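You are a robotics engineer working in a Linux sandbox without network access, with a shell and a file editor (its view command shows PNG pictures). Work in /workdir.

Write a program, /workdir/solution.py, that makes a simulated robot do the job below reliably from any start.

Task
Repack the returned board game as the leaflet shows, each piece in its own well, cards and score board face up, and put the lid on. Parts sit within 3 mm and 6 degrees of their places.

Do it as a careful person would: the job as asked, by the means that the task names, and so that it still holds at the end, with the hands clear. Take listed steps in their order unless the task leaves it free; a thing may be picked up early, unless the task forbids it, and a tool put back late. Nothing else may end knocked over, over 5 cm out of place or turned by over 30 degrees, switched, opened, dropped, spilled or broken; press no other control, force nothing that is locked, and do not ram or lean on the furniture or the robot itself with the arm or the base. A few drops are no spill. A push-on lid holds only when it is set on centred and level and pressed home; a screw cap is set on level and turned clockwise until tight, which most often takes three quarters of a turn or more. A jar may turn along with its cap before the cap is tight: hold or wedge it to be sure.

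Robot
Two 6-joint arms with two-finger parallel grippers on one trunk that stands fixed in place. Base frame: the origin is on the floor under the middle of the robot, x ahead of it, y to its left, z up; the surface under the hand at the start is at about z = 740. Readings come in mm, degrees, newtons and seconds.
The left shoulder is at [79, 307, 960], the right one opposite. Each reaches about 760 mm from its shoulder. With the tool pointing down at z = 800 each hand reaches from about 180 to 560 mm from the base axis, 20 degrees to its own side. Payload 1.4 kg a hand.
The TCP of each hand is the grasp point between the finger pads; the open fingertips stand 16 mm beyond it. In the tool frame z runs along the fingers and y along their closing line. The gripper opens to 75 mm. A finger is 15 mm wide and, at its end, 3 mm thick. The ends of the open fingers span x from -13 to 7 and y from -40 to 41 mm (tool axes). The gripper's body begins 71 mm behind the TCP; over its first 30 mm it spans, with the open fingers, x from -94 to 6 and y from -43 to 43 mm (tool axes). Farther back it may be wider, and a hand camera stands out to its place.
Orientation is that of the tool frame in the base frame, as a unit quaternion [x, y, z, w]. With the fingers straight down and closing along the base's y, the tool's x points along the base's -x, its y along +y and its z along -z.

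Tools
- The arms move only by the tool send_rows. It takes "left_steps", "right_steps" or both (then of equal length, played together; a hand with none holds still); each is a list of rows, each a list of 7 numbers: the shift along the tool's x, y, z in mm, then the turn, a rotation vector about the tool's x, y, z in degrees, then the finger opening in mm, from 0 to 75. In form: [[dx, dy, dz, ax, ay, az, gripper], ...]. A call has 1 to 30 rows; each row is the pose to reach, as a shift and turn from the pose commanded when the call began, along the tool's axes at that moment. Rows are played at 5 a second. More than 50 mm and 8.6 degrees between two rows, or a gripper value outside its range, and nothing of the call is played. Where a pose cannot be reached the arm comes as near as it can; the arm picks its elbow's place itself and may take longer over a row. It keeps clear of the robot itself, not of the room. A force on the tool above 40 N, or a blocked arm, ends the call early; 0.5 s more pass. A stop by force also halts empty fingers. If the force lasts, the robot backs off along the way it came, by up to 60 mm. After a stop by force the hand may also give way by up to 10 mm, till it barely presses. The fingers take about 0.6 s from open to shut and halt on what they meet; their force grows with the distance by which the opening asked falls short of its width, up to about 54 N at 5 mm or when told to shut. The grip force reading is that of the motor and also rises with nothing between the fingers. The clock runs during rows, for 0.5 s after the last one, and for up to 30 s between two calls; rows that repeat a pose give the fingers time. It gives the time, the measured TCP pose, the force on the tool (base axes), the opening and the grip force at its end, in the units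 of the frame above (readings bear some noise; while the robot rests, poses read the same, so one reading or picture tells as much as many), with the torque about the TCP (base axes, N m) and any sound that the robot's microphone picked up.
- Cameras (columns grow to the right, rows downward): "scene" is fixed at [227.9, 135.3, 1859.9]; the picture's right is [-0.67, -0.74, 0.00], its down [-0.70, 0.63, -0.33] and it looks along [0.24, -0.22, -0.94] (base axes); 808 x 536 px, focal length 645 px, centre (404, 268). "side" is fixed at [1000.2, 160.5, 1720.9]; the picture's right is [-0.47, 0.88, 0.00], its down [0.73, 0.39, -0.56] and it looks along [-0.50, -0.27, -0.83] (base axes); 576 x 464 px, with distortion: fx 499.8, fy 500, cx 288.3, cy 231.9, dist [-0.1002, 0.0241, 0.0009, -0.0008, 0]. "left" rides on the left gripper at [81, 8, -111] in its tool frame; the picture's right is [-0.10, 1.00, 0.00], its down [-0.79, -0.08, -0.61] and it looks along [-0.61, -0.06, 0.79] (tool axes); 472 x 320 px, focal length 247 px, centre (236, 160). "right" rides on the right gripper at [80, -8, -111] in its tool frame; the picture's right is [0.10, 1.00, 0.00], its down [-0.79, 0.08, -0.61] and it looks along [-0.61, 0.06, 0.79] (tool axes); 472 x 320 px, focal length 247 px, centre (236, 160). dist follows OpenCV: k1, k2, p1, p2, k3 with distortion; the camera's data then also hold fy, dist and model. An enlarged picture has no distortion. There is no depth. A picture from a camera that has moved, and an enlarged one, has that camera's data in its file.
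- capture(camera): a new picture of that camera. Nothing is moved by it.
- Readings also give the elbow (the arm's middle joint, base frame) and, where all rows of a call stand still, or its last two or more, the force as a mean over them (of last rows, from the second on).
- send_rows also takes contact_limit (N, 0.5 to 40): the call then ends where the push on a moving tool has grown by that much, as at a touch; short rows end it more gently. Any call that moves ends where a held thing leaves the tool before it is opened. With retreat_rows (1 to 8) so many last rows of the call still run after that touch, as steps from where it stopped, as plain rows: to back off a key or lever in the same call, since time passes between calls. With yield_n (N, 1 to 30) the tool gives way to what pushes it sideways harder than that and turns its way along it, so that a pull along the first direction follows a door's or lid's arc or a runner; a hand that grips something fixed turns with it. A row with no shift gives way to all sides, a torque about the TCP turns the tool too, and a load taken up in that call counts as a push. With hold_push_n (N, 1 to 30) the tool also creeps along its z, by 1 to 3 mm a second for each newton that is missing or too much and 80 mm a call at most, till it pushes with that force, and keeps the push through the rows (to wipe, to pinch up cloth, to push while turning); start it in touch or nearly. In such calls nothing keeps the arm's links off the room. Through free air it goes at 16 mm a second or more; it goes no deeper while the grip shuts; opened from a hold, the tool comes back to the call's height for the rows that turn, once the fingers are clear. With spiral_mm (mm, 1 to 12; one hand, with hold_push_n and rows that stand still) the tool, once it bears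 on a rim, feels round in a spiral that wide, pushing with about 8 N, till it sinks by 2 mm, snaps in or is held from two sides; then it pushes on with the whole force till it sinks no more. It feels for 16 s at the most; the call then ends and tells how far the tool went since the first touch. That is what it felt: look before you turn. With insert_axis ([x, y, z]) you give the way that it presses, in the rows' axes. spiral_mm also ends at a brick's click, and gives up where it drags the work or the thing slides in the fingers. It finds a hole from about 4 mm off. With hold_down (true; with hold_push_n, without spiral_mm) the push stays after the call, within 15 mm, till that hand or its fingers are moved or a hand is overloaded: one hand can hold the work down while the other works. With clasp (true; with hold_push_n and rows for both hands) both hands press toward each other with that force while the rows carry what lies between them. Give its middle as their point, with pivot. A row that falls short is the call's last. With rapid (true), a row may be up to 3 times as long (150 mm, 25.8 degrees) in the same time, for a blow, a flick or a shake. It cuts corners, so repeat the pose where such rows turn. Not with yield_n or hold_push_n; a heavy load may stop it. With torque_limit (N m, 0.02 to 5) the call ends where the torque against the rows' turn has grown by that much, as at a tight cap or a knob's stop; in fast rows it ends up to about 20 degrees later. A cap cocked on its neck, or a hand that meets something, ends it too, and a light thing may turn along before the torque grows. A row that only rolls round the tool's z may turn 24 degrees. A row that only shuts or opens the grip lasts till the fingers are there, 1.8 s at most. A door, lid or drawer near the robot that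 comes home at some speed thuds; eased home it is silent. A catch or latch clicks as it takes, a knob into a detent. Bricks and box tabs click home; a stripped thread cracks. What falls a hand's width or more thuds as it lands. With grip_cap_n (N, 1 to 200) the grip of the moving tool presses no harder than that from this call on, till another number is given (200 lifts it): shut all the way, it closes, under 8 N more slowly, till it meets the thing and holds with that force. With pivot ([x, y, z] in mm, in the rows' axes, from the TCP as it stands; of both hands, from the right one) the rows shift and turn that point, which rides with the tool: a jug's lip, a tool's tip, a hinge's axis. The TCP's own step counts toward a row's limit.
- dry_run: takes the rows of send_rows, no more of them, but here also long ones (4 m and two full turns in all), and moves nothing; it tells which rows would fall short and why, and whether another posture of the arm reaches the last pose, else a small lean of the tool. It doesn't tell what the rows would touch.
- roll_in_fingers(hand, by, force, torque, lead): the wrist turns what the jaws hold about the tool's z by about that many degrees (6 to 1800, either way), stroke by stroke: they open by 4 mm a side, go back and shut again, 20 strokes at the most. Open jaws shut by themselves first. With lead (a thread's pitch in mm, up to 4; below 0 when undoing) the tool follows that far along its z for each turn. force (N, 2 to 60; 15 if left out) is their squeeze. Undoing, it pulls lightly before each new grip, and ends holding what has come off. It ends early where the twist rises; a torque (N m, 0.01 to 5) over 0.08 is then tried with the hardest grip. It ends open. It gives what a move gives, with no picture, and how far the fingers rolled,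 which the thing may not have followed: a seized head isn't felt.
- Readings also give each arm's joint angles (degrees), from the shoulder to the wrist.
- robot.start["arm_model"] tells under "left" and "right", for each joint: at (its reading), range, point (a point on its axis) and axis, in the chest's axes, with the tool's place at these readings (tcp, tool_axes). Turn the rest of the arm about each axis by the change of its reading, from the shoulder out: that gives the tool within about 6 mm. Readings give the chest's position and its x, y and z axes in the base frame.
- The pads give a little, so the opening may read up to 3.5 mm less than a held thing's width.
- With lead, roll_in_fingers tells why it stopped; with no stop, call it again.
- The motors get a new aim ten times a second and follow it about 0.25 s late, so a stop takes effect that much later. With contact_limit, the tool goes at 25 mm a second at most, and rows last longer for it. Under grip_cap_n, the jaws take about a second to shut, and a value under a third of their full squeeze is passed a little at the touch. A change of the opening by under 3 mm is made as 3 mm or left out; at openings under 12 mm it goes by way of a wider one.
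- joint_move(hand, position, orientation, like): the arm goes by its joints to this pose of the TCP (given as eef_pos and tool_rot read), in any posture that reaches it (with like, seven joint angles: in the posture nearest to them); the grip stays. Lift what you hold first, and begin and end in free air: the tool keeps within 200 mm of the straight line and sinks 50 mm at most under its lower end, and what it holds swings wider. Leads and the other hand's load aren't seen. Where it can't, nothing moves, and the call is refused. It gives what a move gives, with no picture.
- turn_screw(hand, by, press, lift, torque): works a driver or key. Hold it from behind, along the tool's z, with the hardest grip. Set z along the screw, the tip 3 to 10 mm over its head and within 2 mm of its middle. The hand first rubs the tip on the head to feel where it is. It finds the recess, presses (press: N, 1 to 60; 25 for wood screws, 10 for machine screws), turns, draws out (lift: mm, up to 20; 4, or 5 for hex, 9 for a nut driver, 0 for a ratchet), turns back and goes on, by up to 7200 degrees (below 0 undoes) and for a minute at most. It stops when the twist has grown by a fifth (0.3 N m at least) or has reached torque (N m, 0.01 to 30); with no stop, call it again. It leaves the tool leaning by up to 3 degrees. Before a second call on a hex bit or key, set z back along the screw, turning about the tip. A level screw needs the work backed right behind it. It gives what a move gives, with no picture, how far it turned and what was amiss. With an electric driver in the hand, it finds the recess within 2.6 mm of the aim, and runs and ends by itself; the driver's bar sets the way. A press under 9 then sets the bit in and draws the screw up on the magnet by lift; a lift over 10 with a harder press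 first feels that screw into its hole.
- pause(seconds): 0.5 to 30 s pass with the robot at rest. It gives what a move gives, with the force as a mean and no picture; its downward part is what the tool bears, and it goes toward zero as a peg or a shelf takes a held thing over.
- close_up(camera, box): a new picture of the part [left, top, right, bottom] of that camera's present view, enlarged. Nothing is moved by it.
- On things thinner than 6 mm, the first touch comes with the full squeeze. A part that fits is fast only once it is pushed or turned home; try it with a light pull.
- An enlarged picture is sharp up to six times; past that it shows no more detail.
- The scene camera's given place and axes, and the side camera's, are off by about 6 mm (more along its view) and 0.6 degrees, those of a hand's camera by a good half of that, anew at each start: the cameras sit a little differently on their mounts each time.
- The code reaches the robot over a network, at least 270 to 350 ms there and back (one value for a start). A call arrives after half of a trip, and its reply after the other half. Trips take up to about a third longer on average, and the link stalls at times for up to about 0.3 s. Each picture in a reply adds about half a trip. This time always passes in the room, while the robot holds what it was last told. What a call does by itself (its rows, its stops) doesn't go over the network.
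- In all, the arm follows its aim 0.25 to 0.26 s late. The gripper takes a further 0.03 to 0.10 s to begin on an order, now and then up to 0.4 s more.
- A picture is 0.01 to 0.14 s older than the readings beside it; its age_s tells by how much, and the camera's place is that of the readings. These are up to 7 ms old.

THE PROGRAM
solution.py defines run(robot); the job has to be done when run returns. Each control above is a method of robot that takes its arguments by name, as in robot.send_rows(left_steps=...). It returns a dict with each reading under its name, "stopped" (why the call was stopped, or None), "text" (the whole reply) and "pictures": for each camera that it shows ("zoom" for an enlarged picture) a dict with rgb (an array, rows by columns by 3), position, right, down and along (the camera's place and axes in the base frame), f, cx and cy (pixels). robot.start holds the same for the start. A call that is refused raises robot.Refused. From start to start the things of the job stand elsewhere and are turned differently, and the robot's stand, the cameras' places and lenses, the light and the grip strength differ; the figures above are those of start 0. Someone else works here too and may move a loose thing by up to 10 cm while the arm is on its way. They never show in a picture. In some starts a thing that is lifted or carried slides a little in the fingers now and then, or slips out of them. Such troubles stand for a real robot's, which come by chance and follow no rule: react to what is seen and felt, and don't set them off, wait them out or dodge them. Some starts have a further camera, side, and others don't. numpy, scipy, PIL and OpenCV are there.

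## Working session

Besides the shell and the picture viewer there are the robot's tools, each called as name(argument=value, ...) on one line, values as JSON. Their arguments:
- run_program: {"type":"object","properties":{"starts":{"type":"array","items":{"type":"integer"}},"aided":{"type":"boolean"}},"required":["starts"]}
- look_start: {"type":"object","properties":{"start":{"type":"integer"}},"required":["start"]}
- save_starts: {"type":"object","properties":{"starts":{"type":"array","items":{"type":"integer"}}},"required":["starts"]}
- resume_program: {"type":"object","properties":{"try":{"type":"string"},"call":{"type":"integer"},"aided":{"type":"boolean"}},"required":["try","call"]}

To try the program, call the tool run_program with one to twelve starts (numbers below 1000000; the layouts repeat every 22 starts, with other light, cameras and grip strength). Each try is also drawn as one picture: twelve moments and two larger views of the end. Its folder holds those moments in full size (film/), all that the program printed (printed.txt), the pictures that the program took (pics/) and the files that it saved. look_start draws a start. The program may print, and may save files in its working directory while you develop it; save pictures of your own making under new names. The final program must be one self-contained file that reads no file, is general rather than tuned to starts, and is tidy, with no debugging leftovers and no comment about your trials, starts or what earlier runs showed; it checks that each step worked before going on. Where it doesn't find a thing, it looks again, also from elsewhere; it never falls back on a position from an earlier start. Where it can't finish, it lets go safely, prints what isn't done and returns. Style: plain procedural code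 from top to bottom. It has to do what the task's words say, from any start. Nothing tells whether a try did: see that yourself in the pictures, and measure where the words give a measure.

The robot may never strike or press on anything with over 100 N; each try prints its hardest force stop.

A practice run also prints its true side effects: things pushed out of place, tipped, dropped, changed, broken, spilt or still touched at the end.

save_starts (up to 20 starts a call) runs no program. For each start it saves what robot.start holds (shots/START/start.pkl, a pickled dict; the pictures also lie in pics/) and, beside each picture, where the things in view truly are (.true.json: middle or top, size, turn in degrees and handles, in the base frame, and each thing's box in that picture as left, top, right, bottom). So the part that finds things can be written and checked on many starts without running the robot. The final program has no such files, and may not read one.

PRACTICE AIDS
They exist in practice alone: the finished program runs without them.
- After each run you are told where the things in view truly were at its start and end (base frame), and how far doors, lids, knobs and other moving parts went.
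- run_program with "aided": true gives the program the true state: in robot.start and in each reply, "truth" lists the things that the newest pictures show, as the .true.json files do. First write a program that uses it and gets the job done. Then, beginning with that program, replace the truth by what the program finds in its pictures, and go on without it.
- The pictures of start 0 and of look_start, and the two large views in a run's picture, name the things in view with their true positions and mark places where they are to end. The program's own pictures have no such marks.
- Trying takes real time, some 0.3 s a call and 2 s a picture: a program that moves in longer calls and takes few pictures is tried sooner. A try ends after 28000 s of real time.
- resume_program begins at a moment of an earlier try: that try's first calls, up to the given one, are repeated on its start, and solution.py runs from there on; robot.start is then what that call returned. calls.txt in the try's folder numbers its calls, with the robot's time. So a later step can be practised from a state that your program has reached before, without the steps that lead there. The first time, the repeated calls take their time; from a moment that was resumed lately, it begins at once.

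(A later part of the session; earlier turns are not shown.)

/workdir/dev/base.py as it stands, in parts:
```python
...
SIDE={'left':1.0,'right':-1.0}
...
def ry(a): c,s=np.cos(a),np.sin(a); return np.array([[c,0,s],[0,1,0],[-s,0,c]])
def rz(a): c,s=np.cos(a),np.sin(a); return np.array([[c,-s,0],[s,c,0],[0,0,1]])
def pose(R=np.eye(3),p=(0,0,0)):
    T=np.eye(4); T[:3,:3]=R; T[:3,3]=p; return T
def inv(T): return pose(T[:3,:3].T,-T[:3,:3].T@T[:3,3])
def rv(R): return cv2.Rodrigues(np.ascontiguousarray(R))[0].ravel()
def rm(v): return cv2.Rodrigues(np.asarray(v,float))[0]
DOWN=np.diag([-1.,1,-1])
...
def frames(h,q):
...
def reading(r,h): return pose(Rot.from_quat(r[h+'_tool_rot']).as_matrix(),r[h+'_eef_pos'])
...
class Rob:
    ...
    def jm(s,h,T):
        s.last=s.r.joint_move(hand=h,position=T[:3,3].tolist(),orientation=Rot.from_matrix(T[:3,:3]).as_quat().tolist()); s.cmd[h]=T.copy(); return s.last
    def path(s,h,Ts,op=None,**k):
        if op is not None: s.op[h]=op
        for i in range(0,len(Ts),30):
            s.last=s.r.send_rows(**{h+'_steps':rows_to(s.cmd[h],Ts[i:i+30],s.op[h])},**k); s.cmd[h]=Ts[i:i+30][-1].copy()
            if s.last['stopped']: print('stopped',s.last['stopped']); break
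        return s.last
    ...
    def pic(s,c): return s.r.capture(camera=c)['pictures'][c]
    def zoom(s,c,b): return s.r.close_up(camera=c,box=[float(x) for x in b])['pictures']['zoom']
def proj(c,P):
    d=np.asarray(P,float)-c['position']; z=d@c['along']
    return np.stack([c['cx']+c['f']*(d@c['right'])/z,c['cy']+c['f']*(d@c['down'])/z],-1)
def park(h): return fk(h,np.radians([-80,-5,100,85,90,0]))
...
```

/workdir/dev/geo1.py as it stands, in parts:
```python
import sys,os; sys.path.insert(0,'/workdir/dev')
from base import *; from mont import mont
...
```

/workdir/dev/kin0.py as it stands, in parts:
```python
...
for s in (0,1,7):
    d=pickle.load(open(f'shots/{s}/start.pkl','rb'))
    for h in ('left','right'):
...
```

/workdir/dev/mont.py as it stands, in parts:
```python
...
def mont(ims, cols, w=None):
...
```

View /workdir/v/a.png

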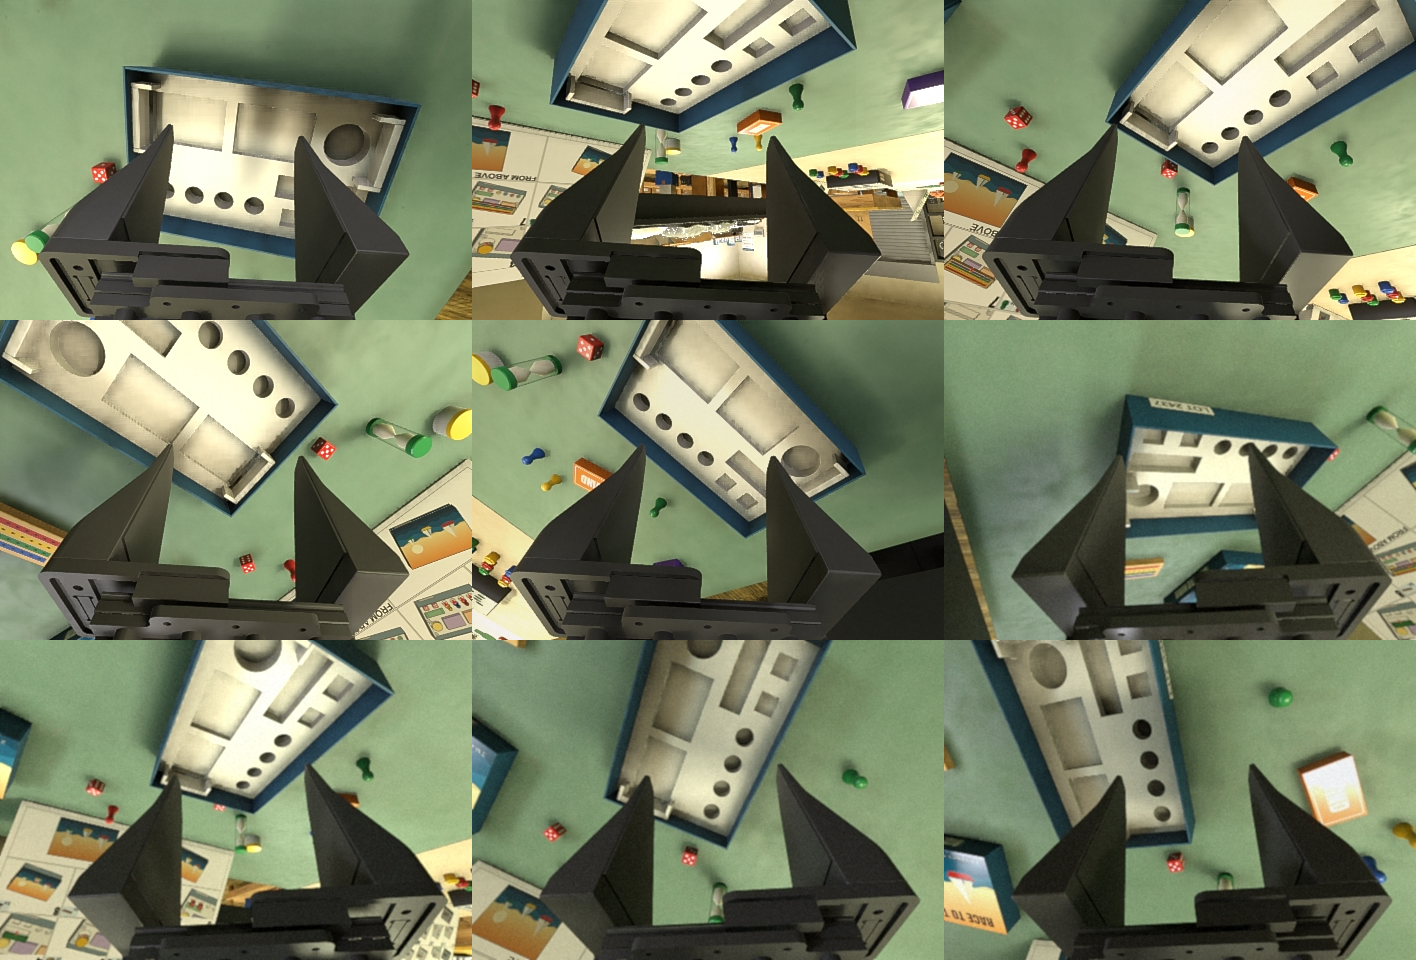

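```bash
cd /workdir; cat > dev/vis0.py <<'E'
from base import *
def campose(c): return pose(np.stack([c['right'],c['down'],c['along']],1)@np.eye(3),c['position'])
def ortho(T):
    u,_,vt=np.linalg.svd(T[:3,:3]); return pose(u@vt,T[:3,3])
def ap(T,P): return np.asarray(P,float)@T[:3,:3].T+T[:3,3]
def ex(d): return pose(rm(d[3:]),d[:3])
def lg(T): return np.r_[T[:3,3],rv(T[:3,:3])]
def pix(c,Pc): return np.stack([c['cx']+c['f']*Pc[...,0]/Pc[...,2],c['cy']+c['f']*Pc[...,1]/Pc[...,2]],-1)
G=dict(ztop=24.,wall=2.,cardx0=-65,cardx1=13.7,cardy=33,tubx=78,tuby=33,timx=62,timy=-16.5,diex0=46,diex1=82,diey=-49.6,px0=-86,px1=-54.7,px2=-23.5,px3=7.7,py=-42.5,gap=1.2)
def seg(a,b,n,step=3):
    a,b=np.array(a,float),np.array(b,float); L=np.linalg.norm(b-a); k=max(2,int(L/step)); t=(np.arange(k)+.5)/k
    t=(1.5+t*(L-3))/L
    return np.c_[a+t[:,None]*(b-a),np.tile(n,(k,1))]
def rectangle(x,y,z,hx,hy,step=3):
    return np.vstack([seg((x+hx,y-hy,z),(x+hx,y+hy,z),(1,0,0),step),seg((x-hx,y-hy,z),(x-hx,y+hy,z),(-1,0,0),step),seg((x-hx,y+hy,z),(x+hx,y+hy,z),(0,1,0),step),seg((x-hx,y-hy,z),(x+hx,y-hy,z),(0,-1,0),step)])
def circle(x,y,z,r,k):
    a=np.arange(k)*2*np.pi/k; n=np.c_[np.cos(a),np.sin(a),0*a]; return np.c_[n*r+[x,y,z],n]
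def boxmodel(g=G):
    z=g['ztop']; e=g['gap']; w=g['wall']
    W=[rectangle(g['cardx0'],g['cardy'],z,33+e,22.5+e,4),rectangle(g['cardx1'],g['cardy'],z,33+e,22.5+e,4),circle(g['tubx'],g['tuby'],z,18+e,36),rectangle(g['timx'],g['timy'],z,35+e,11+e,4)]
    W+=[rectangle(g['diex%d'%i],g['diey'],z,9+e,9+e) for i in (0,1)]+[circle(g['px%d'%i],g['py'],z,9+e,24) for i in range(4)]
    W=np.vstack(W)
    parts=[(W,0),(rectangle(0,0,z,110-w,75-w,4),1),(rectangle(0,0,48,110-w,75-w,4),2),(rectangle(0,0,48,110,75,4),3),(rectangle(0,0,0,110,75,4),4)]
    return np.vstack([p for p,k in parts]),np.concatenate([np.full(len(p),k) for p,k in parts])
CUE=np.array([[.5,.5,0],[-.8,0,.3],[-.8,0,.3],[.7,.3,-.6],[.7,.3,-.8]])
def hits(P,C,lo,hi):
    d=C-P; d=np.where(np.abs(d)<1e-9,1e-9,d); a=(np.array(lo)-P)/d; b=(np.array(hi)-P)/d
    t0=np.minimum(a,b).max(1); t1=np.maximum(a,b).min(1); return (t1>np.maximum(t0,0))&(t0<1)
def boxvis(M,K,C):
    P,N=M[:,:3],M[:,3:]; out=((C-P)*N).sum(1)>0
    v=np.where((K==1)|(K==3),~out,np.where(K==0,True,out))
    t=(48-P[:,2])/(C[2]-P[:,2]); X=P+t[:,None]*(C-P)
    v&=(K>1)|((np.abs(X[:,0])<107)&(np.abs(X[:,1])<72))
    for s in (1,-1):
        for lo,hi in (((101,2,24.5),(107,64,46)),((90,2,24.5),(107,7.5,46)),((90,58.5,24.5),(107,64,46))):
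            l,h=np.array(lo,float),np.array(hi,float)
            if s<0: l[0],h[0]=-hi[0],-lo[0]
            v&=(K>1)|~hits(P,C,l,h)
    # the rim seen against the insert only where insert lies behind it
    t=(24-P[:,2])/(P[:,2]-C[2]); X=P+t[:,None]*(P-C)
    v&=(K!=2)|((np.abs(X[:,0])<106)&(np.abs(X[:,1])<71))
    return v
def fingers(op):
    out=[]
    for s in (1,-1):
        V=[(x,s*(op/2+y),z) for x,z,t in ((1,17,3),(-5,17,3),(7,8,4),(-14,8,5),(7,-50,19),(7,-75,19),(-97,-68,19),(-97,-80,19)) for y in (-1,t)]
        out.append(np.array(V,float))
    out.append(np.array([(x,y,z) for x in (-100,8) for y in (-62,62) for z in (-70,-110)],float))
    return out
def handmask(c,Tct,op,grow=4):
    m=np.zeros(c['rgb'].shape[:2],np.uint8)
    for V in fingers(op): cv2.fillConvexPoly(m,cv2.convexHull(pix(c,ap(Tct,V)).round().astype(np.int32)),1)
    return cv2.dilate(m,np.ones((2*grow+1,)*2,np.uint8))
def logim(c): return np.log(c['rgb'].astype(np.float32)+12)
def samp(im,U): 
    U=U.astype(np.float32); sh=U.shape[:-1]
    return cv2.remap(im,U[...,0].reshape(sh[0],-1)-.5,U[...,1].reshape(sh[0],-1)-.5,cv2.INTER_LINEAR,borderMode=cv2.BORDER_REPLICATE).reshape(*sh,*im.shape[2:])
def edges(c,T,M,K,mask):
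    C=inv(T)[:3,3]; v=boxvis(M,K,C); Pc=ap(T,M[:,:3]); v&=Pc[:,2]>20
    U=pix(c,Pc); H,W=mask.shape
    v&=(U[:,0]>3)&(U[:,0]<W-3)&(U[:,1]>3)&(U[:,1]<H-3)
    i=np.flatnonzero(v); i=i[mask[U[i,1].astype(int),U[i,0].astype(int)]==0]
    P=M[i,:3]; N=M[i,3:]; tn=np.cross([0,0,1.],N)
    t=pix(c,ap(T,P+.5*tn))-U[i]; t/=np.linalg.norm(t,axis=1)[:,None]; n=np.c_[t[:,1],-t[:,0]]
    n*=np.sign(((pix(c,ap(T,P+.5*N))-U[i])*n).sum(1))[:,None]
    return i,U[i],n
def coarse(c,L,T,M,K,mask,R=40):
    B=cv2.GaussianBlur(L,(0,0),1.8); gx=cv2.Sobel(B,cv2.CV_32F,1,0)/8*(1-mask[...,None]); gy=cv2.Sobel(B,cv2.CV_32F,0,1)/8*(1-mask[...,None])
    gx=np.pad(gx,((R+2,R+2),(R+2,R+2),(0,0))); gy=np.pad(gy,((R+2,R+2),(R+2,R+2),(0,0)))
    best=None
    for a in (-.07,-.035,0,.035,.07):
      for sc in (.96,1,1.04):
        T1=T@pose(rz(a)); T1[:3,3]*=sc; i,U,n=edges(c,T1,M,K,mask*0); S=0
        for k,u,nn in zip(K[i][::2],U[::2].astype(int),n[::2]):
            sl=(slice(u[1]+2,u[1]+2*R+3,2),slice(u[0]+2,u[0]+2*R+3,2))
            S=S+np.clip(gx[sl]@(CUE[k]*nn[0]).astype(np.float32)+gy[sl]@(CUE[k]*nn[1]).astype(np.float32),-.02,.07)
        j=np.unravel_index(S.argmax(),S.shape)
        if best is None or S[j]>best[0]:
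            d=np.array([j[1]*2-R,j[0]*2-R]); u=U.mean(0); r0=np.r_[(u-[c['cx'],c['cy']])/c['f'],1]; r1=r0+np.r_[d/c['f'],0]
            best=(S[j],pose(rm(np.cross(r0,r1)/np.linalg.norm(r0)/np.linalg.norm(r1)))@T1)
    return best[1]
def measure(L,U,n,cue,R):
    s=np.arange(-R-1,R+1.01,.5); t=np.c_[-n[:,1],n[:,0]]
    pr=sum(samp(L,U[:,None]+s[None,:,None]*n[:,None]+o*t[:,None]) for o in (-1,0,1))/3
    f=(pr*cue[:,None]).sum(-1); g=f[:,4:]-f[:,:-4]; s=s[2:-2]
    w=np.minimum(g,.3+.2*g)*np.exp(-.5*(s/R)**2); j=np.clip(w.argmax(1),1,len(s)-2); k=np.arange(len(j))
    j=np.clip(j+np.stack([g[k,j-1],g[k,j],g[k,j+1]]).argmax(0)-1,1,len(s)-2)
    a,b,cc=g[k,j-1],g[k,j],g[k,j+1]; den=np.minimum(a-2*b+cc,-1e-6)
    return s[j]+.5*np.clip(.5*(a-cc)/den,-1,1),b
def fitbox(c,T,mask,g=G,Rs=(8,8,6,5,4,3,2.5,2.5),do_coarse=True):
    M,K=boxmodel(g); L=logim(c); Lb=cv2.GaussianBlur(L,(0,0),.7)
    if do_coarse: T=coarse(c,L,T,M,K,mask)
    for R in Rs:
        i,U,n=edges(c,T,M,K,mask); d,st=measure(Lb,U,n,CUE[K[i]],R)
        tgt=(U*n).sum(1)+d; w0=np.clip((st-.04)/.15,0,1)
        for it in range(3):
            Pc=ap(T,M[i,:3]); r=tgt-(pix(c,Pc)*n).sum(1)
            gc=np.c_[n,-(n*Pc[:,:2]).sum(1)/Pc[:,2]]*(c['f']/Pc[:,2])[:,None]; go=gc@T[:3,:3]
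            J=np.c_[go,np.cross(M[i,:3],go)]
            w=w0/(1+(r/(R/5))**2)
            Hs=J.T@(J*w[:,None]); T=T@ex(np.linalg.solve(Hs+np.diag([1e-2]*3+[10]*3),J.T@(w*r)))
    return T,dict(i=i,n=n,tgt=tgt,w=w,r=r,U=U,K=K[i],H=Hs,q=np.mean((np.abs(r)<1)&(w0>.3)))
def draw(c,info,k=1):
    im=cv2.resize(c['rgb'][...,::-1],None,fx=k,fy=k,interpolation=cv2.INTER_CUBIC)
    for u,w in zip(info['U'],info['w']): cv2.circle(im,tuple((u*k).astype(int)),1 if k>1 else 0,(0,255,0) if w>.3 else (0,0,255),-1)
    return im
E
cat > dev/t1.py <<'E'
import sys,os; sys.path.insert(0,'/workdir/dev')
from vis0 import *; from mont import mont
ims=[];res={}
for s in (9,18):
    D=pickle.load(open(f'runs/007_start{s}/data.pkl','rb')); b=D['box']; B=pose(rz(np.radians(b['yaw'])),(*b['centre'][:2],740)); res[s]=(B,[])
    for h,C,r,c in D['v']:
        Twc=ortho(campose(c)); Tct=inv(Twc)@reading(r,h); mask=handmask(c,Tct,75)
        T,info=fitbox(c,inv(Twc)@B,mask)
        res[s][1].append((h,C,r,c,T,info)); 
        im=draw(c,info); im[cv2.Canny(mask*255,50,100)>0]=(255,0,255); cv2.putText(im,'%.2f'%info['q'],(5,20),0,.6,(0,0,255),2); ims.append(im)
    print(np.array([x[5]['q'] for x in res[s][1]]))
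pickle.dump(res,open('dev/fit1.pkl','wb'))
cv2.imwrite('v/a.png',mont(ims[::14][:9],3))
E
time python3 dev/t1.py
```

```text
[0.8  0.73 0.86 0.77 0.74 0.84 0.94 0.77 0.76 0.79 0.79 0.83 0.82 0.75 0.81 0.68 0.8  0.86 0.8  0.84 0.63 0.72 0.84 0.71 0.78 0.76 0.81 0.76 0.9  0.83 0.74 0.81 0.71
 0.63 0.76 0.69 0.73 0.7  0.61 0.7  0.74 0.75 0.73 0.7  0.69 0.58 0.77 0.62 0.71 0.78 0.63 0.72 0.77 0.59 0.74 0.66 0.73 0.64 0.68 0.75 0.6  0.59 0.64 0.64]
[0.79 0.81 0.72 0.92 0.78 0.74 0.89 0.9  0.74 0.87 0.76 0.87 0.8  0.77 0.66 0.79 0.73 0.6  0.88 0.77 0.88 0.78 0.93 0.79 0.68 0.74 0.72 0.8  0.82 0.81 0.9  0.83 0.87
 0.82 0.85 0.86 0.87 0.84 0.94 0.91 0.89 0.76 0.85 0.83 0.85 0.82 0.8  0.87 0.77 0.87 0.85 0.79 0.8  0.87 0.83 0.82 0.86 0.84 0.83 0.82 0.9  0.78 0.84 0.84]
real	0m14.130s
user	0m13.777s
sys	0m0.548s
```

View /workdir/v/a.png

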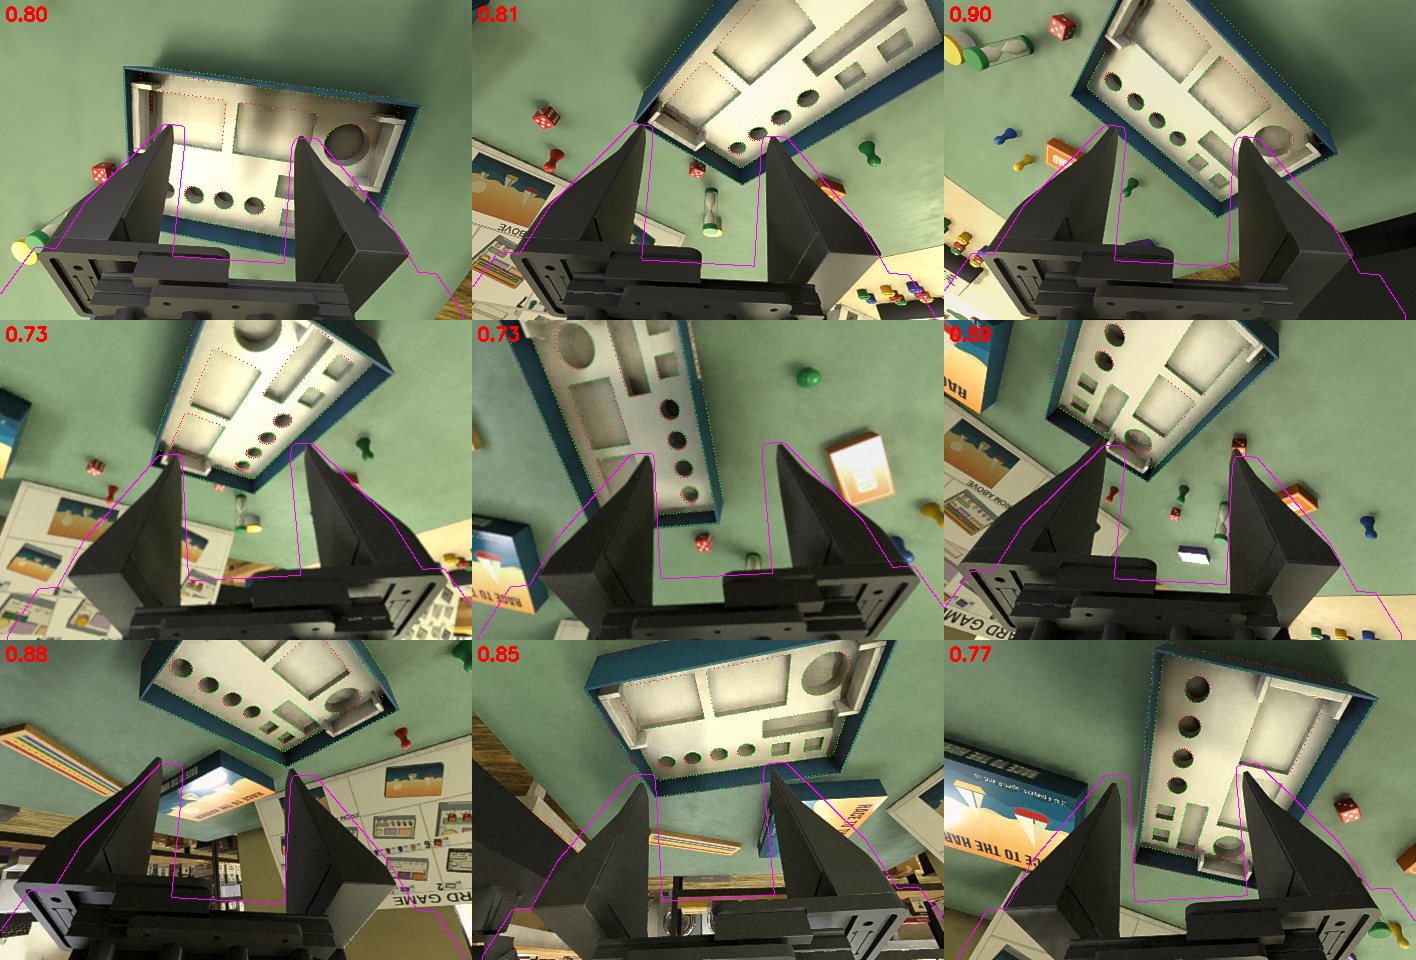

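```bash
cd /workdir; python3 - <<'E'
s=open('dev/vis0.py').read()
s=s.replace("    f=(pr*cue[:,None]).sum(-1); g=f[:,4:]-f[:,:-4]; s=s[2:-2]","    g=(2*(pr[:,4:]-pr[:,:-4])/(pr[:,4:]+pr[:,:-4])*cue[:,None]).sum(-1); s=s[2:-2]")
s=s.replace("    j=np.clip(j+np.stack([g[k,j-1],g[k,j],g[k,j+1]]).argmax(0)-1,1,len(s)-2)\n    a,b,cc=g[k,j-1],g[k,j],g[k,j+1]; den=np.minimum(a-2*b+cc,-1e-6)\n    return s[j]+.5*np.clip(.5*(a-cc)/den,-1,1),b",
"""    st=g[k,j]; g=((pr[:,4:]-pr[:,:-4])*(cue/pr[k,j+2])[:,None]).sum(-1)
    for _ in range(3): j=np.clip(j+np.stack([g[k,j-1],g[k,j],g[k,j+1]]).argmax(0)-1,1,len(s)-2)
    a,b,cc=g[k,j-1],g[k,j],g[k,j+1]; den=np.minimum(a-2*b+cc,-1e-6)
    return s[j]+.5*np.clip(.5*(a-cc)/den,-1,1),st""")
s=s.replace("Lb=cv2.GaussianBlur(L,(0,0),.7)","Lb=cv2.GaussianBlur(c['rgb'].astype(np.float32)+12,(0,0),.7)")
open('dev/vis0.py','w').write(s)
E
cat > dev/t2.py <<'E'
import sys,os; sys.path.insert(0,'/workdir/dev')
from vis0 import *
res=pickle.load(open('dev/fit1.pkl','rb'))
V=[]
for s in res:
    for h,C,r,c,T,info in res[s][1]:
        V.append([c,T,handmask(c,inv(ortho(campose(c)))@reading(r,h),75,12)])
for s,(B,z) in pickle.load(open('dev/boxviews.pkl','rb')).items(): V.append([z,inv(ortho(campose(z)))@B,np.zeros(z['rgb'].shape[:2],np.uint8)])
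g=dict(G); keys=list(g)
import vis0
for it in range(4):
    M0,K=boxmodel(g); dM=[]
    for k in keys:
        g2=dict(g); g2[k]+=1e-4; m=boxmodel(g2)[0]; dM.append((m-M0)[:,:3]/1e-4)
    dM=np.stack(dM,-1); A=0;b=0; rs=[]
    for v in V:
        c=v[0]; v[1],I=fitbox(c,v[1],v[2],g,Rs=(3,2.5,2),do_coarse=False); T=v[1]; i,n=I['i'],I['n']
        Pc=ap(T,M0[i,:3]); r=I['tgt']-(pix(c,Pc)*n).sum(1); go=(np.c_[n,-(n*Pc[:,:2]).sum(1)/Pc[:,2]]*(c['f']/Pc[:,2])[:,None])@T[:3,:3]
        Jp=np.c_[go,np.cross(M0[i,:3],go)]; Jg=np.einsum('ij,ijk->ik',go,dM[i]); Jg=np.c_[Jg,np.eye(5)[K[i]]]; w=I['w'][:,None]
        Jg=Jg-Jp@np.linalg.solve(Jp.T@(Jp*w),Jp.T@(Jg*w)); A=A+Jg.T@(Jg*w); b=b+Jg.T@(w[:,0]*r); rs.append(I['q'])
    d=np.linalg.solve(A+np.eye(len(A))*1e-1,b)
    for k,x in zip(keys,d): g[k]+=x
    print({k:round(float(v),2) for k,v in g.items()},d[-5:],np.mean(rs))
E
python3 dev/t2.py
```

```text
Traceback (most recent call last):
  File "/workdir/dev/t2.py", line 14, in <module>
    g2=dict(g); g2[k]+=1e-4; m=boxmodel(g2)[0]; dM.append((m-M0)[:,:3]/1e-4)
                                                           ~^~~
ValueError: operands could not be broadcast together with shapes (1064,6) (1068,6) 
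```

```bash
cd /workdir; sed -i 's/k=max(2,int(L\/step))/k=max(2,int(L\/step+.37))/' dev/vis0.py; python3 dev/t2.py
```

```text
{'ztop': 22.56, 'wall': 2.27, 'cardx0': -64.33, 'cardx1': 13.8, 'cardy': 32.22, 'tubx': 77.85, 'tuby': 32.35, 'timx': 61.83, 'timy': -16.76, 'diex0': 45.85, 'diex1': 81.8, 'diey': -49.74, 'px0': -85.26, 'px1': -54.22, 'px2': -23.2, 'px3': 7.83, 'py': -42.73, 'gap': 1.16} [-0.22  0.18  0.32 -0.26 -0.38] 0.7860559522209621
{'ztop': 21.99, 'wall': 2.59, 'cardx0': -63.89, 'cardx1': 13.85, 'cardy': 31.94, 'tubx': 77.76, 'tuby': 32.06, 'timx': 61.76, 'timy': -16.88, 'diex0': 45.8, 'diex1': 81.67, 'diey': -49.73, 'px0': -84.9, 'px1': -53.96, 'px2': -23.03, 'px3': 7.91, 'py': -42.76, 'gap': 1.13} [-0.24  0.31  0.49 -0.37 -0.52] 0.8867508759241998
{'ztop': 21.78, 'wall': 2.8, 'cardx0': -63.72, 'cardx1': 13.9, 'cardy': 31.82, 'tubx': 77.71, 'tuby': 31.92, 'timx': 61.74, 'timy': -16.9, 'diex0': 45.79, 'diex1': 81.6, 'diey': -49.68, 'px0': -84.67, 'px1': -53.8, 'px2': -22.92, 'px3': 7.96, 'py': -42.73, 'gap': 1.11} [-0.24  0.37  0.55 -0.45 -0.62] 0.8882632990125667
{'ztop': 21.77, 'wall': 2.92, 'cardx0': -63.66, 'cardx1': 13.92, 'cardy': 31.77, 'tubx': 77.67, 'tuby': 31.85, 'timx': 61.73, 'timy': -16.89, 'diex0': 45.78, 'diex1': 81.56, 'diey': -49.63, 'px0': -84.56, 'px1': -53.71, 'px2': -22.86, 'px3': 7.98, 'py': -42.7, 'gap': 1.1} [-0.25  0.39  0.56 -0.45 -0.66] 0.8725226012553158
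```

```bash
cd /workdir; python3 - <<'E'
import re
s=open('dev/vis0.py').read()
s=re.sub(r"G=dict\(.*\)\n","G=dict(ztop=22.,wall=2.,cardx0=-64,cardx1=14,cardy=32,tubx=78,tuby=32,timx=62,timy=-17,diex0=46,diex1=82,diey=-50,px0=-85,px1=-54,px2=-23,px3=8,py=-43,gap=1.2)\n",s)
s=s.replace("24.5","22.5").replace("t=(24-P","t=(22-P").replace("(101,2,","(101,1,").replace("(90,2,","(90,1,").replace("7.5,46","6.5,46").replace("58.5,","57.5,").replace(",64,46",",63,46")
open('dev/vis0.py','w').write(s)
E
sed -i 's/Jg=np.c_\[Jg,np.eye(5)\[K\[i\]\]\]/Jg=np.c_[Jg,0*np.eye(5)[K[i]]]/; s/for it in range(4)/for it in range(2)/' dev/t2.py; sed -i 's/handmask(c,Tct,75)/handmask(c,Tct,75,10)/' dev/t1.py; python3 dev/t1.py; python3 dev/t2.py
cat > dev/t3.py <<'E'
import sys,os; sys.path.insert(0,'/workdir/dev')
from vis0 import *
from scipy.optimize import least_squares
res=pickle.load(open('dev/fit1.pkl','rb'))
AX=[2,1,1,1,0,2]
def torques(h,q):
    F=frames(h,q); s=SIDE[h]; sg=[-s,1,1,1,s,s]
    com=[(1,(0,0,132),1.24),(2,(120,0,55),.85),(3,(0,0,-50),.46),(4,(0,0,-20),.35),(5,(-5,0,-70),.65)]
    tau=np.zeros(6)
    for k,p,m in com:
        P=ap(F[k],p)
        for j in range(k+1): tau[j]+=sg[j]*F[j][:3,AX[j]]@np.cross((P-F[j][:3,3])/1000,[0,0,-9.81*m])
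    return tau
data={}
for s in res:
  for h in SIDE:
    B=res[s][0]; V=[]; prev=None
    for hh,C,r,c,T,info in res[s][1]:
        if hh!=h: continue
        Twc=ortho(campose(c)); Tct=inv(Twc)@reading(r,h)
        V.append([Twc,Tct,B@inv(T),ik(h,C),np.array(r[h+'_wrist_force'])])
    Tct=V[0][1]@ex(np.mean([lg(inv(V[0][1])@v[1]) for v in V],0))
    Q=np.array([ik(h,v[0]@Tct) for v in V]); Y=[v[2]@Tct for v in V]
    QC=np.array([v[3] for v in V]); dirs=np.sign(np.diff(QC,axis=0,prepend=QC[:1]))
    tau=np.array([torques(h,q) for q in Q]); data[s,h]=(Q,Y,dirs,tau,QC)
    E=np.array([np.r_[y[:3,3]-fk(h,q)[:3,3],np.degrees(rv(y[:3,:3]@fk(h,q)[:3,:3].T))] for q,y in zip(Q,Y)])
    print(s,h,'raw mean',E.mean(0),'sd',E.std(0))
    def run(name,fe):
        nf=len(fe)
        def f(p):
            dq=np.zeros_like(Q)
            for (j,x),a in zip(fe,p[12:]): dq[:,j]+=a*x
            R=[]
            for q,y in zip(Q+np.radians(dq),Y):
                m=ex(p[:6]*[1,1,1,.0175,.0175,.0175])@fk(h,q)@ex(p[6:12]*[1,1,1,.0175,.0175,.0175])
                R.append(np.r_[y[:3,3]-m[:3,3],np.degrees(rv(y[:3,:3]@m[:3,:3].T))*3])
            return np.r_[np.ravel(R),p[:6]/[3,3,1,.1,.1,.5]*.5,p[6:12]/[4,4,4,.4,.4,.4]*.5,p[12:]/3*.5]
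        o=least_squares(f,np.zeros(12+nf)); r=o.fun[:len(Q)*6].reshape(-1,6)/[1,1,1,3,3,3]
        print('  ',name,'rms',np.sqrt((r**2).mean(0)),'| cam',o.x[6:12],'|',o.x[12:]); return r
    one=np.ones(len(Q)); off=[(j,one) for j in range(6)]
    run('off',off)
    gr=[(j,tau[:,j]) for j in (1,2,3,4)]
    run('off+grav',off+gr)
    run('off+grav+dir',off+gr+[(j,dirs[:,j]) for j in range(6)])
    run('off+grav+sgn',off+gr+[(j,np.tanh(tau[:,j]/.03)) for j in (3,4,5)])
    run('off+grav+scale',off+gr+[(j,Q[:,j]-Q[:,j].mean()) for j in range(6)])
pickle.dump(data,open('dev/kin1.pkl','wb'))
E
python3 dev/t3.py
```

```text
[0.85 0.81 0.87 0.95 0.87 0.91 0.95 0.91 0.91 0.9  0.9  0.91 0.92 0.95 0.89 0.89 0.89 0.95 0.89 0.94 0.88 0.92 0.85 0.89 0.89 0.88 0.83 0.89 0.92 0.9  0.79 0.89 0.89
 0.85 0.85 0.89 0.84 0.87 0.88 0.89 0.9  0.92 0.85 0.9  0.83 0.87 0.92 0.87 0.9  0.93 0.86 0.95 0.89 0.82 0.88 0.91 0.94 0.81 0.87 0.88 0.88 0.8  0.88 0.89]
[0.92 0.94 0.93 0.95 0.94 0.82 0.96 0.98 0.85 0.96 0.9  0.94 0.92 0.88 0.92 0.91 0.87 0.88 0.96 0.94 0.95 0.86 0.97 0.88 0.82 0.89 0.81 0.91 0.9  0.83 0.95 0.93 0.91
 0.79 0.91 0.91 0.83 0.88 0.96 0.96 0.89 0.96 0.9  0.87 0.94 0.94 0.85 0.88 0.88 0.9  0.9  0.94 0.86 0.94 0.93 0.89 0.95 0.96 0.89 0.85 0.96 0.95 0.93 0.94]
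{'ztop': 21.88, 'wall': 1.86, 'cardx0': -63.93, 'cardx1': 14.0, 'cardy': 32.01, 'tubx': 78.11, 'tuby': 32.09, 'timx': 62.04, 'timy': -17.01, 'diex0': 46.05, 'diex1': 82.06, 'diey': -50.02, 'px0': -85.08, 'px1': -54.04, 'px2': -23.0, 'px3': 8.03, 'py': -43.04, 'gap': 0.97} [0. 0. 0. 0. 0.] 0.8946279118310072
{'ztop': 21.82, 'wall': 1.8, 'cardx0': -63.89, 'cardx1': 14.03, 'cardy': 31.98, 'tubx': 78.13, 'tuby': 32.11, 'timx': 62.04, 'timy': -17.02, 'diex0': 46.08, 'diex1': 82.09, 'diey': -50.02, 'px0': -85.11, 'px1': -54.05, 'px2': -23.0, 'px3': 8.05, 'py': -43.06, 'gap': 0.91} [0. 0. 0. 0. 0.] 0.8998108392237908
9 left raw mean [-1.47  5.44 -2.59  1.24  1.84  1.69] sd [4.02 2.94 2.37 0.4  0.62 0.2 ]
   off rms [0.77 0.93 1.13 0.3  0.32 0.18] | cam [-0.76 -3.21  0.67  0.27  0.16 -0.01] | [-1.05 -0.18  1.53  0.78 -0.44  1.66]
   off+grav rms [0.77 0.83 1.12 0.28 0.26 0.17] | cam [-0.6  -3.19  2.76  0.22  0.12 -0.01] | [-0.95  0.19  0.19  1.2  -0.44  1.67 -0.01  0.11  0.93  0.31]
   off+grav+dir rms [0.61 0.76 1.03 0.27 0.24 0.13] | cam [-0.64 -3.2   1.89  0.21  0.07 -0.01] | [-0.94  0.29 -0.13  1.3  -0.47  1.7   0.01  0.12  0.74  0.09 -0.12 -0.06  0.01 -0.06 -0.1   0.02]
   off+grav+sgn rms [0.69 0.82 1.11 0.28 0.25 0.17] | cam [-0.54 -3.23  2.76  0.23  0.14 -0.01] | [-0.98  0.17 -0.03  1.2  -0.44  1.68 -0.01  0.16  0.45 -0.35  0.14  0.12 -0.23]
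   off+grav+scale rms [0.76 0.82 1.   0.28 0.26 0.17] | cam [-0.87 -3.2   2.08  0.21  0.06 -0.01] | [-0.78 -1.59 -0.75  1.7  -0.39  1.7   0.27  0.11  0.44 -1.77 -0.52 -1.61  0.36 -0.17 -1.06  0.04]
9 right raw mean [-4.79  3.55  2.31  0.96 -1.68 -4.24] sd [2.49 2.61 1.59 1.35 0.96 0.29]
   off rms [0.98 1.13 0.78 0.26 0.19 0.15] | cam [ 0.51  0.25 -2.27  0.22  0.38  0.08] | [ 0.38 -0.07  1.12 -2.93  0.62  4.6 ]
   off+grav rms [0.93 1.07 0.76 0.26 0.17 0.15] | cam [ 0.59  0.24 -1.13  0.21  0.36  0.08] | [ 0.36 -0.95  1.3  -2.55  0.67  4.62  0.07 -0.08  0.68  0.46]
   off+grav+dir rms [0.54 0.81 0.6  0.25 0.16 0.1 ] | cam [ 0.46  0.25 -2.33  0.21  0.35  0.08] | [ 0.39 -0.28  0.4  -2.56  0.59  4.61  0.06  0.01  0.45  0.26 -0.16 -0.04  0.02 -0.02 -0.08  0.  ]
   off+grav+sgn rms [0.88 1.08 0.77 0.25 0.17 0.15] | cam [ 0.61  0.23 -1.17  0.21  0.36  0.08] | [ 0.36 -0.87  1.54 -2.61  0.67  4.61  0.06 -0.12  0.44  0.18  0.1   0.05  0.12]
   off+grav+scale rms [0.88 1.09 0.73 0.25 0.17 0.15] | cam [ 0.47  0.24 -2.25  0.21  0.33  0.08] | [ 0.49 -0.83  0.42 -2.36  0.69  4.63  0.11 -0.03  0.38 -0.3  -0.57 -0.34  0.11 -0.13 -0.43 -0.03]
18 left raw mean [ 4.87 10.44 -6.51  3.86  0.37 -0.43] sd [2.65 2.2  2.64 0.27 0.47 0.32]
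   off rms [0.85 0.93 0.94 0.24 0.19 0.17] | cam [ 2.95  0.04  2.01 -0.16  0.31  0.01] | [-0.72  0.11  0.6   2.06  2.02 -0.4 ]
   off+grav rms [0.8  0.85 0.87 0.21 0.17 0.18] | cam [ 3.03  0.04  4.17 -0.15  0.26  0.01] | [-0.79 -0.33  0.07  2.4   2.   -0.35  0.04  0.03  0.81  1.06]
   off+grav+dir rms [0.43 0.58 0.8  0.18 0.14 0.1 ] | cam [ 2.97  0.2   3.01 -0.17  0.27  0.  ] | [-0.67  0.06 -0.72  2.45  2.   -0.33  0.05  0.1   0.64  0.68 -0.15 -0.06  0.01 -0.04 -0.07 -0.06]
   off+grav+sgn rms [0.79 0.78 0.86 0.21 0.16 0.16] | cam [ 3.04  0.08  4.17 -0.17  0.25  0.01] | [-0.79 -0.22  0.24  2.27  1.97 -0.32  0.03  0.01  0.44  0.79  0.17  0.03  0.42]
   off+grav+scale rms [0.77 0.76 0.8  0.2  0.16 0.18] | cam [ 3.05  0.    2.18 -0.15  0.29  0.01] | [-0.52 -0.35 -0.3   2.33  2.05 -0.34  0.14 -0.1   1.33  2.14 -0.97 -0.52  0.52  0.85  0.51 -0.07]
18 right raw mean [-0.92  2.3   2.03 -1.19  0.11 -2.85] sd [5.7  4.2  1.68 0.75 0.7  0.22]
   off rms [0.97 1.24 0.76 0.3  0.23 0.22] | cam [-3.31  6.77 -2.27  0.06  0.39 -0.  ] | [-0.66  0.03  0.49  0.25  0.63  2.68]
   off+grav rms [0.79 1.13 0.73 0.31 0.19 0.21] | cam [-3.18  6.88  0.15  0.01  0.36 -0.01] | [-0.8  -0.37 -0.67  0.61  0.65  2.66  0.04  0.19  0.79  1.08]
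   off+grav+dir rms [0.51 0.72 0.56 0.31 0.16 0.1 ] | cam [-3.44  6.9  -1.16 -0.01  0.35 -0.  ] | [-0.58  0.02 -1.55  0.66  0.71  2.7   0.04  0.29  0.66  0.46 -0.17 -0.07  0.   -0.02 -0.12 -0.11]
   off+grav+sgn rms [0.76 1.13 0.73 0.31 0.19 0.21] | cam [-3.16  6.9   0.09  0.01  0.37 -0.01] | [-0.8  -0.33 -0.31  0.56  0.66  2.66  0.04  0.12  0.59  0.32  0.07  0.11 -0.1 ]
   off+grav+scale rms [0.81 1.11 0.72 0.3  0.17 0.17] | cam [-3.44  6.9  -1.2   0.02  0.32 -0.  ] | [-0.58  1.38 -2.83  0.78  0.64  2.67 -0.09  0.49  0.27 -1.   -0.76  0.67  0.17 -0.11 -1.06 -0.11]
```

```bash
cd /workdir; cat > dev/t4.py <<'E'
import sys,os; sys.path.insert(0,'/workdir/dev')
from vis0 import *; from mont import mont
ims=[cv2.resize(cv2.imread(f'shots/{s}/pics/000_scene.png'),(323,214),interpolation=cv2.INTER_AREA) for s in range(6,36)]
cv2.imwrite('v/a.png',mont(ims,5))
E
python3 dev/t4.py
cat > solution.py <<'E'
import sys; sys.path.insert(0,'/workdir/dev')
from base import *
def run(robot):
    R=Rob(robot); out={}
    for h in SIDE: R.jm(h,park(h))
    r=robot.capture(camera='scene'); c=r['pictures']['scene']; out['scene']=c; out['truth']=r['truth']; out['side']=R.pic('side') if 'side' in robot.start['pictures'] else None
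    R.jm('left',pose(rz(-.5)@ry(-.7)@DOWN,(520,120,960)))
    r=robot.capture(camera='left'); out['left']=r['pictures']['left']; out['t2']=r['truth']
    out['lz']=R.zoom('left',[100,20,372,204])
    pickle.dump(out,open('data.pkl','wb'))
E
```

```text
(no output)
```

View /workdir/v/a.png

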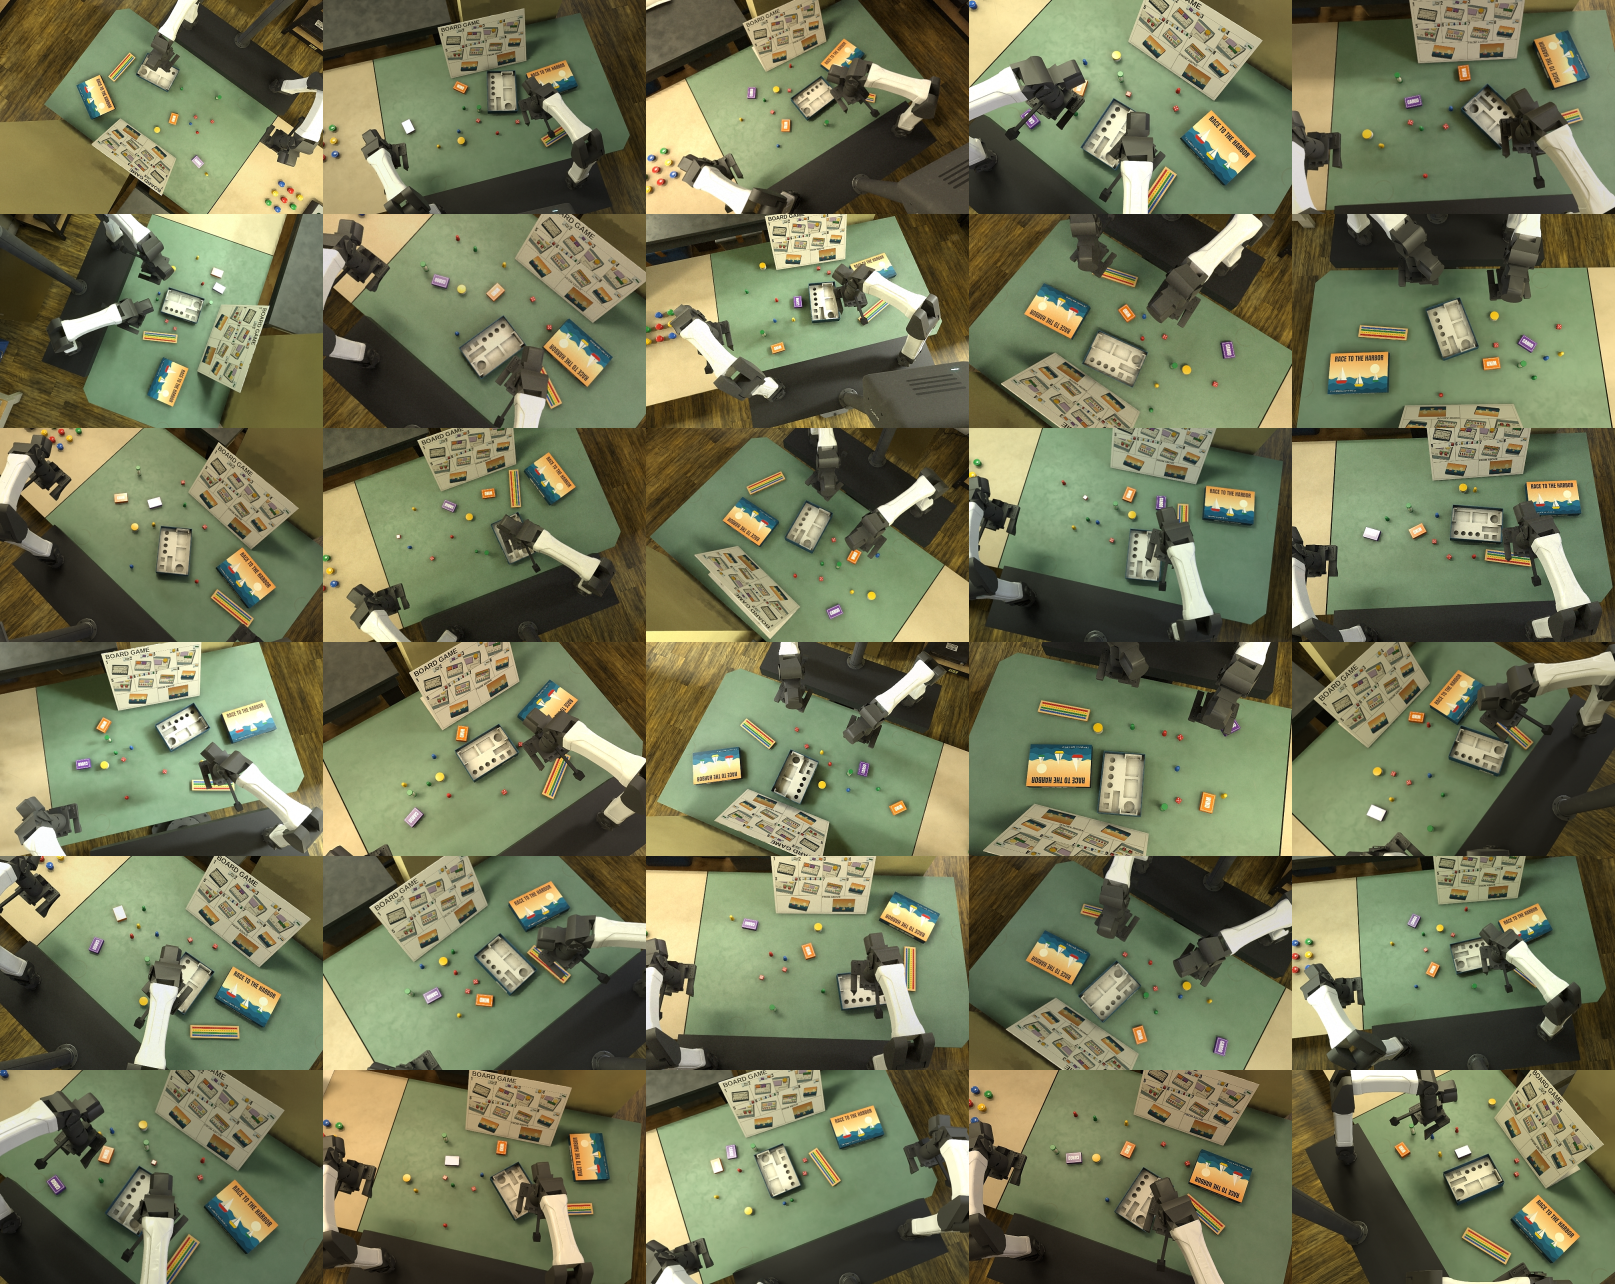

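```bash
cd /workdir; cat > dev/t4.py <<'E'
import sys,os; sys.path.insert(0,'/workdir/dev')
from vis0 import *; from mont import mont
ims=[]
for s in (0,2,4,5,9,10,12,16,17,19,20,21,22,25,27,30,33,35):
    c=pickle.load(open(f'shots/{s}/start.pkl','rb'))['pictures']['scene']
    ys,t=np.meshgrid(np.arange(260,-380,-1.2),np.arange(150,-150,-1.2))
    P=np.stack([821+t*np.sin(.35),ys,873+t*np.cos(.35)],-1); u=proj(c,P).astype(np.float32)
    im=cv2.remap(c['rgb'][...,::-1],u[...,0],u[...,1],cv2.INTER_CUBIC); im=np.clip(im*(200/np.percentile(im,80)),0,255).astype(np.uint8); cv2.putText(im,str(s),(5,20),0,.6,(0,0,255),2); ims.append(im)
cv2.imwrite('v/a.png',mont(ims,3))
E
python3 dev/t4.py
```

```text
(no output)
```

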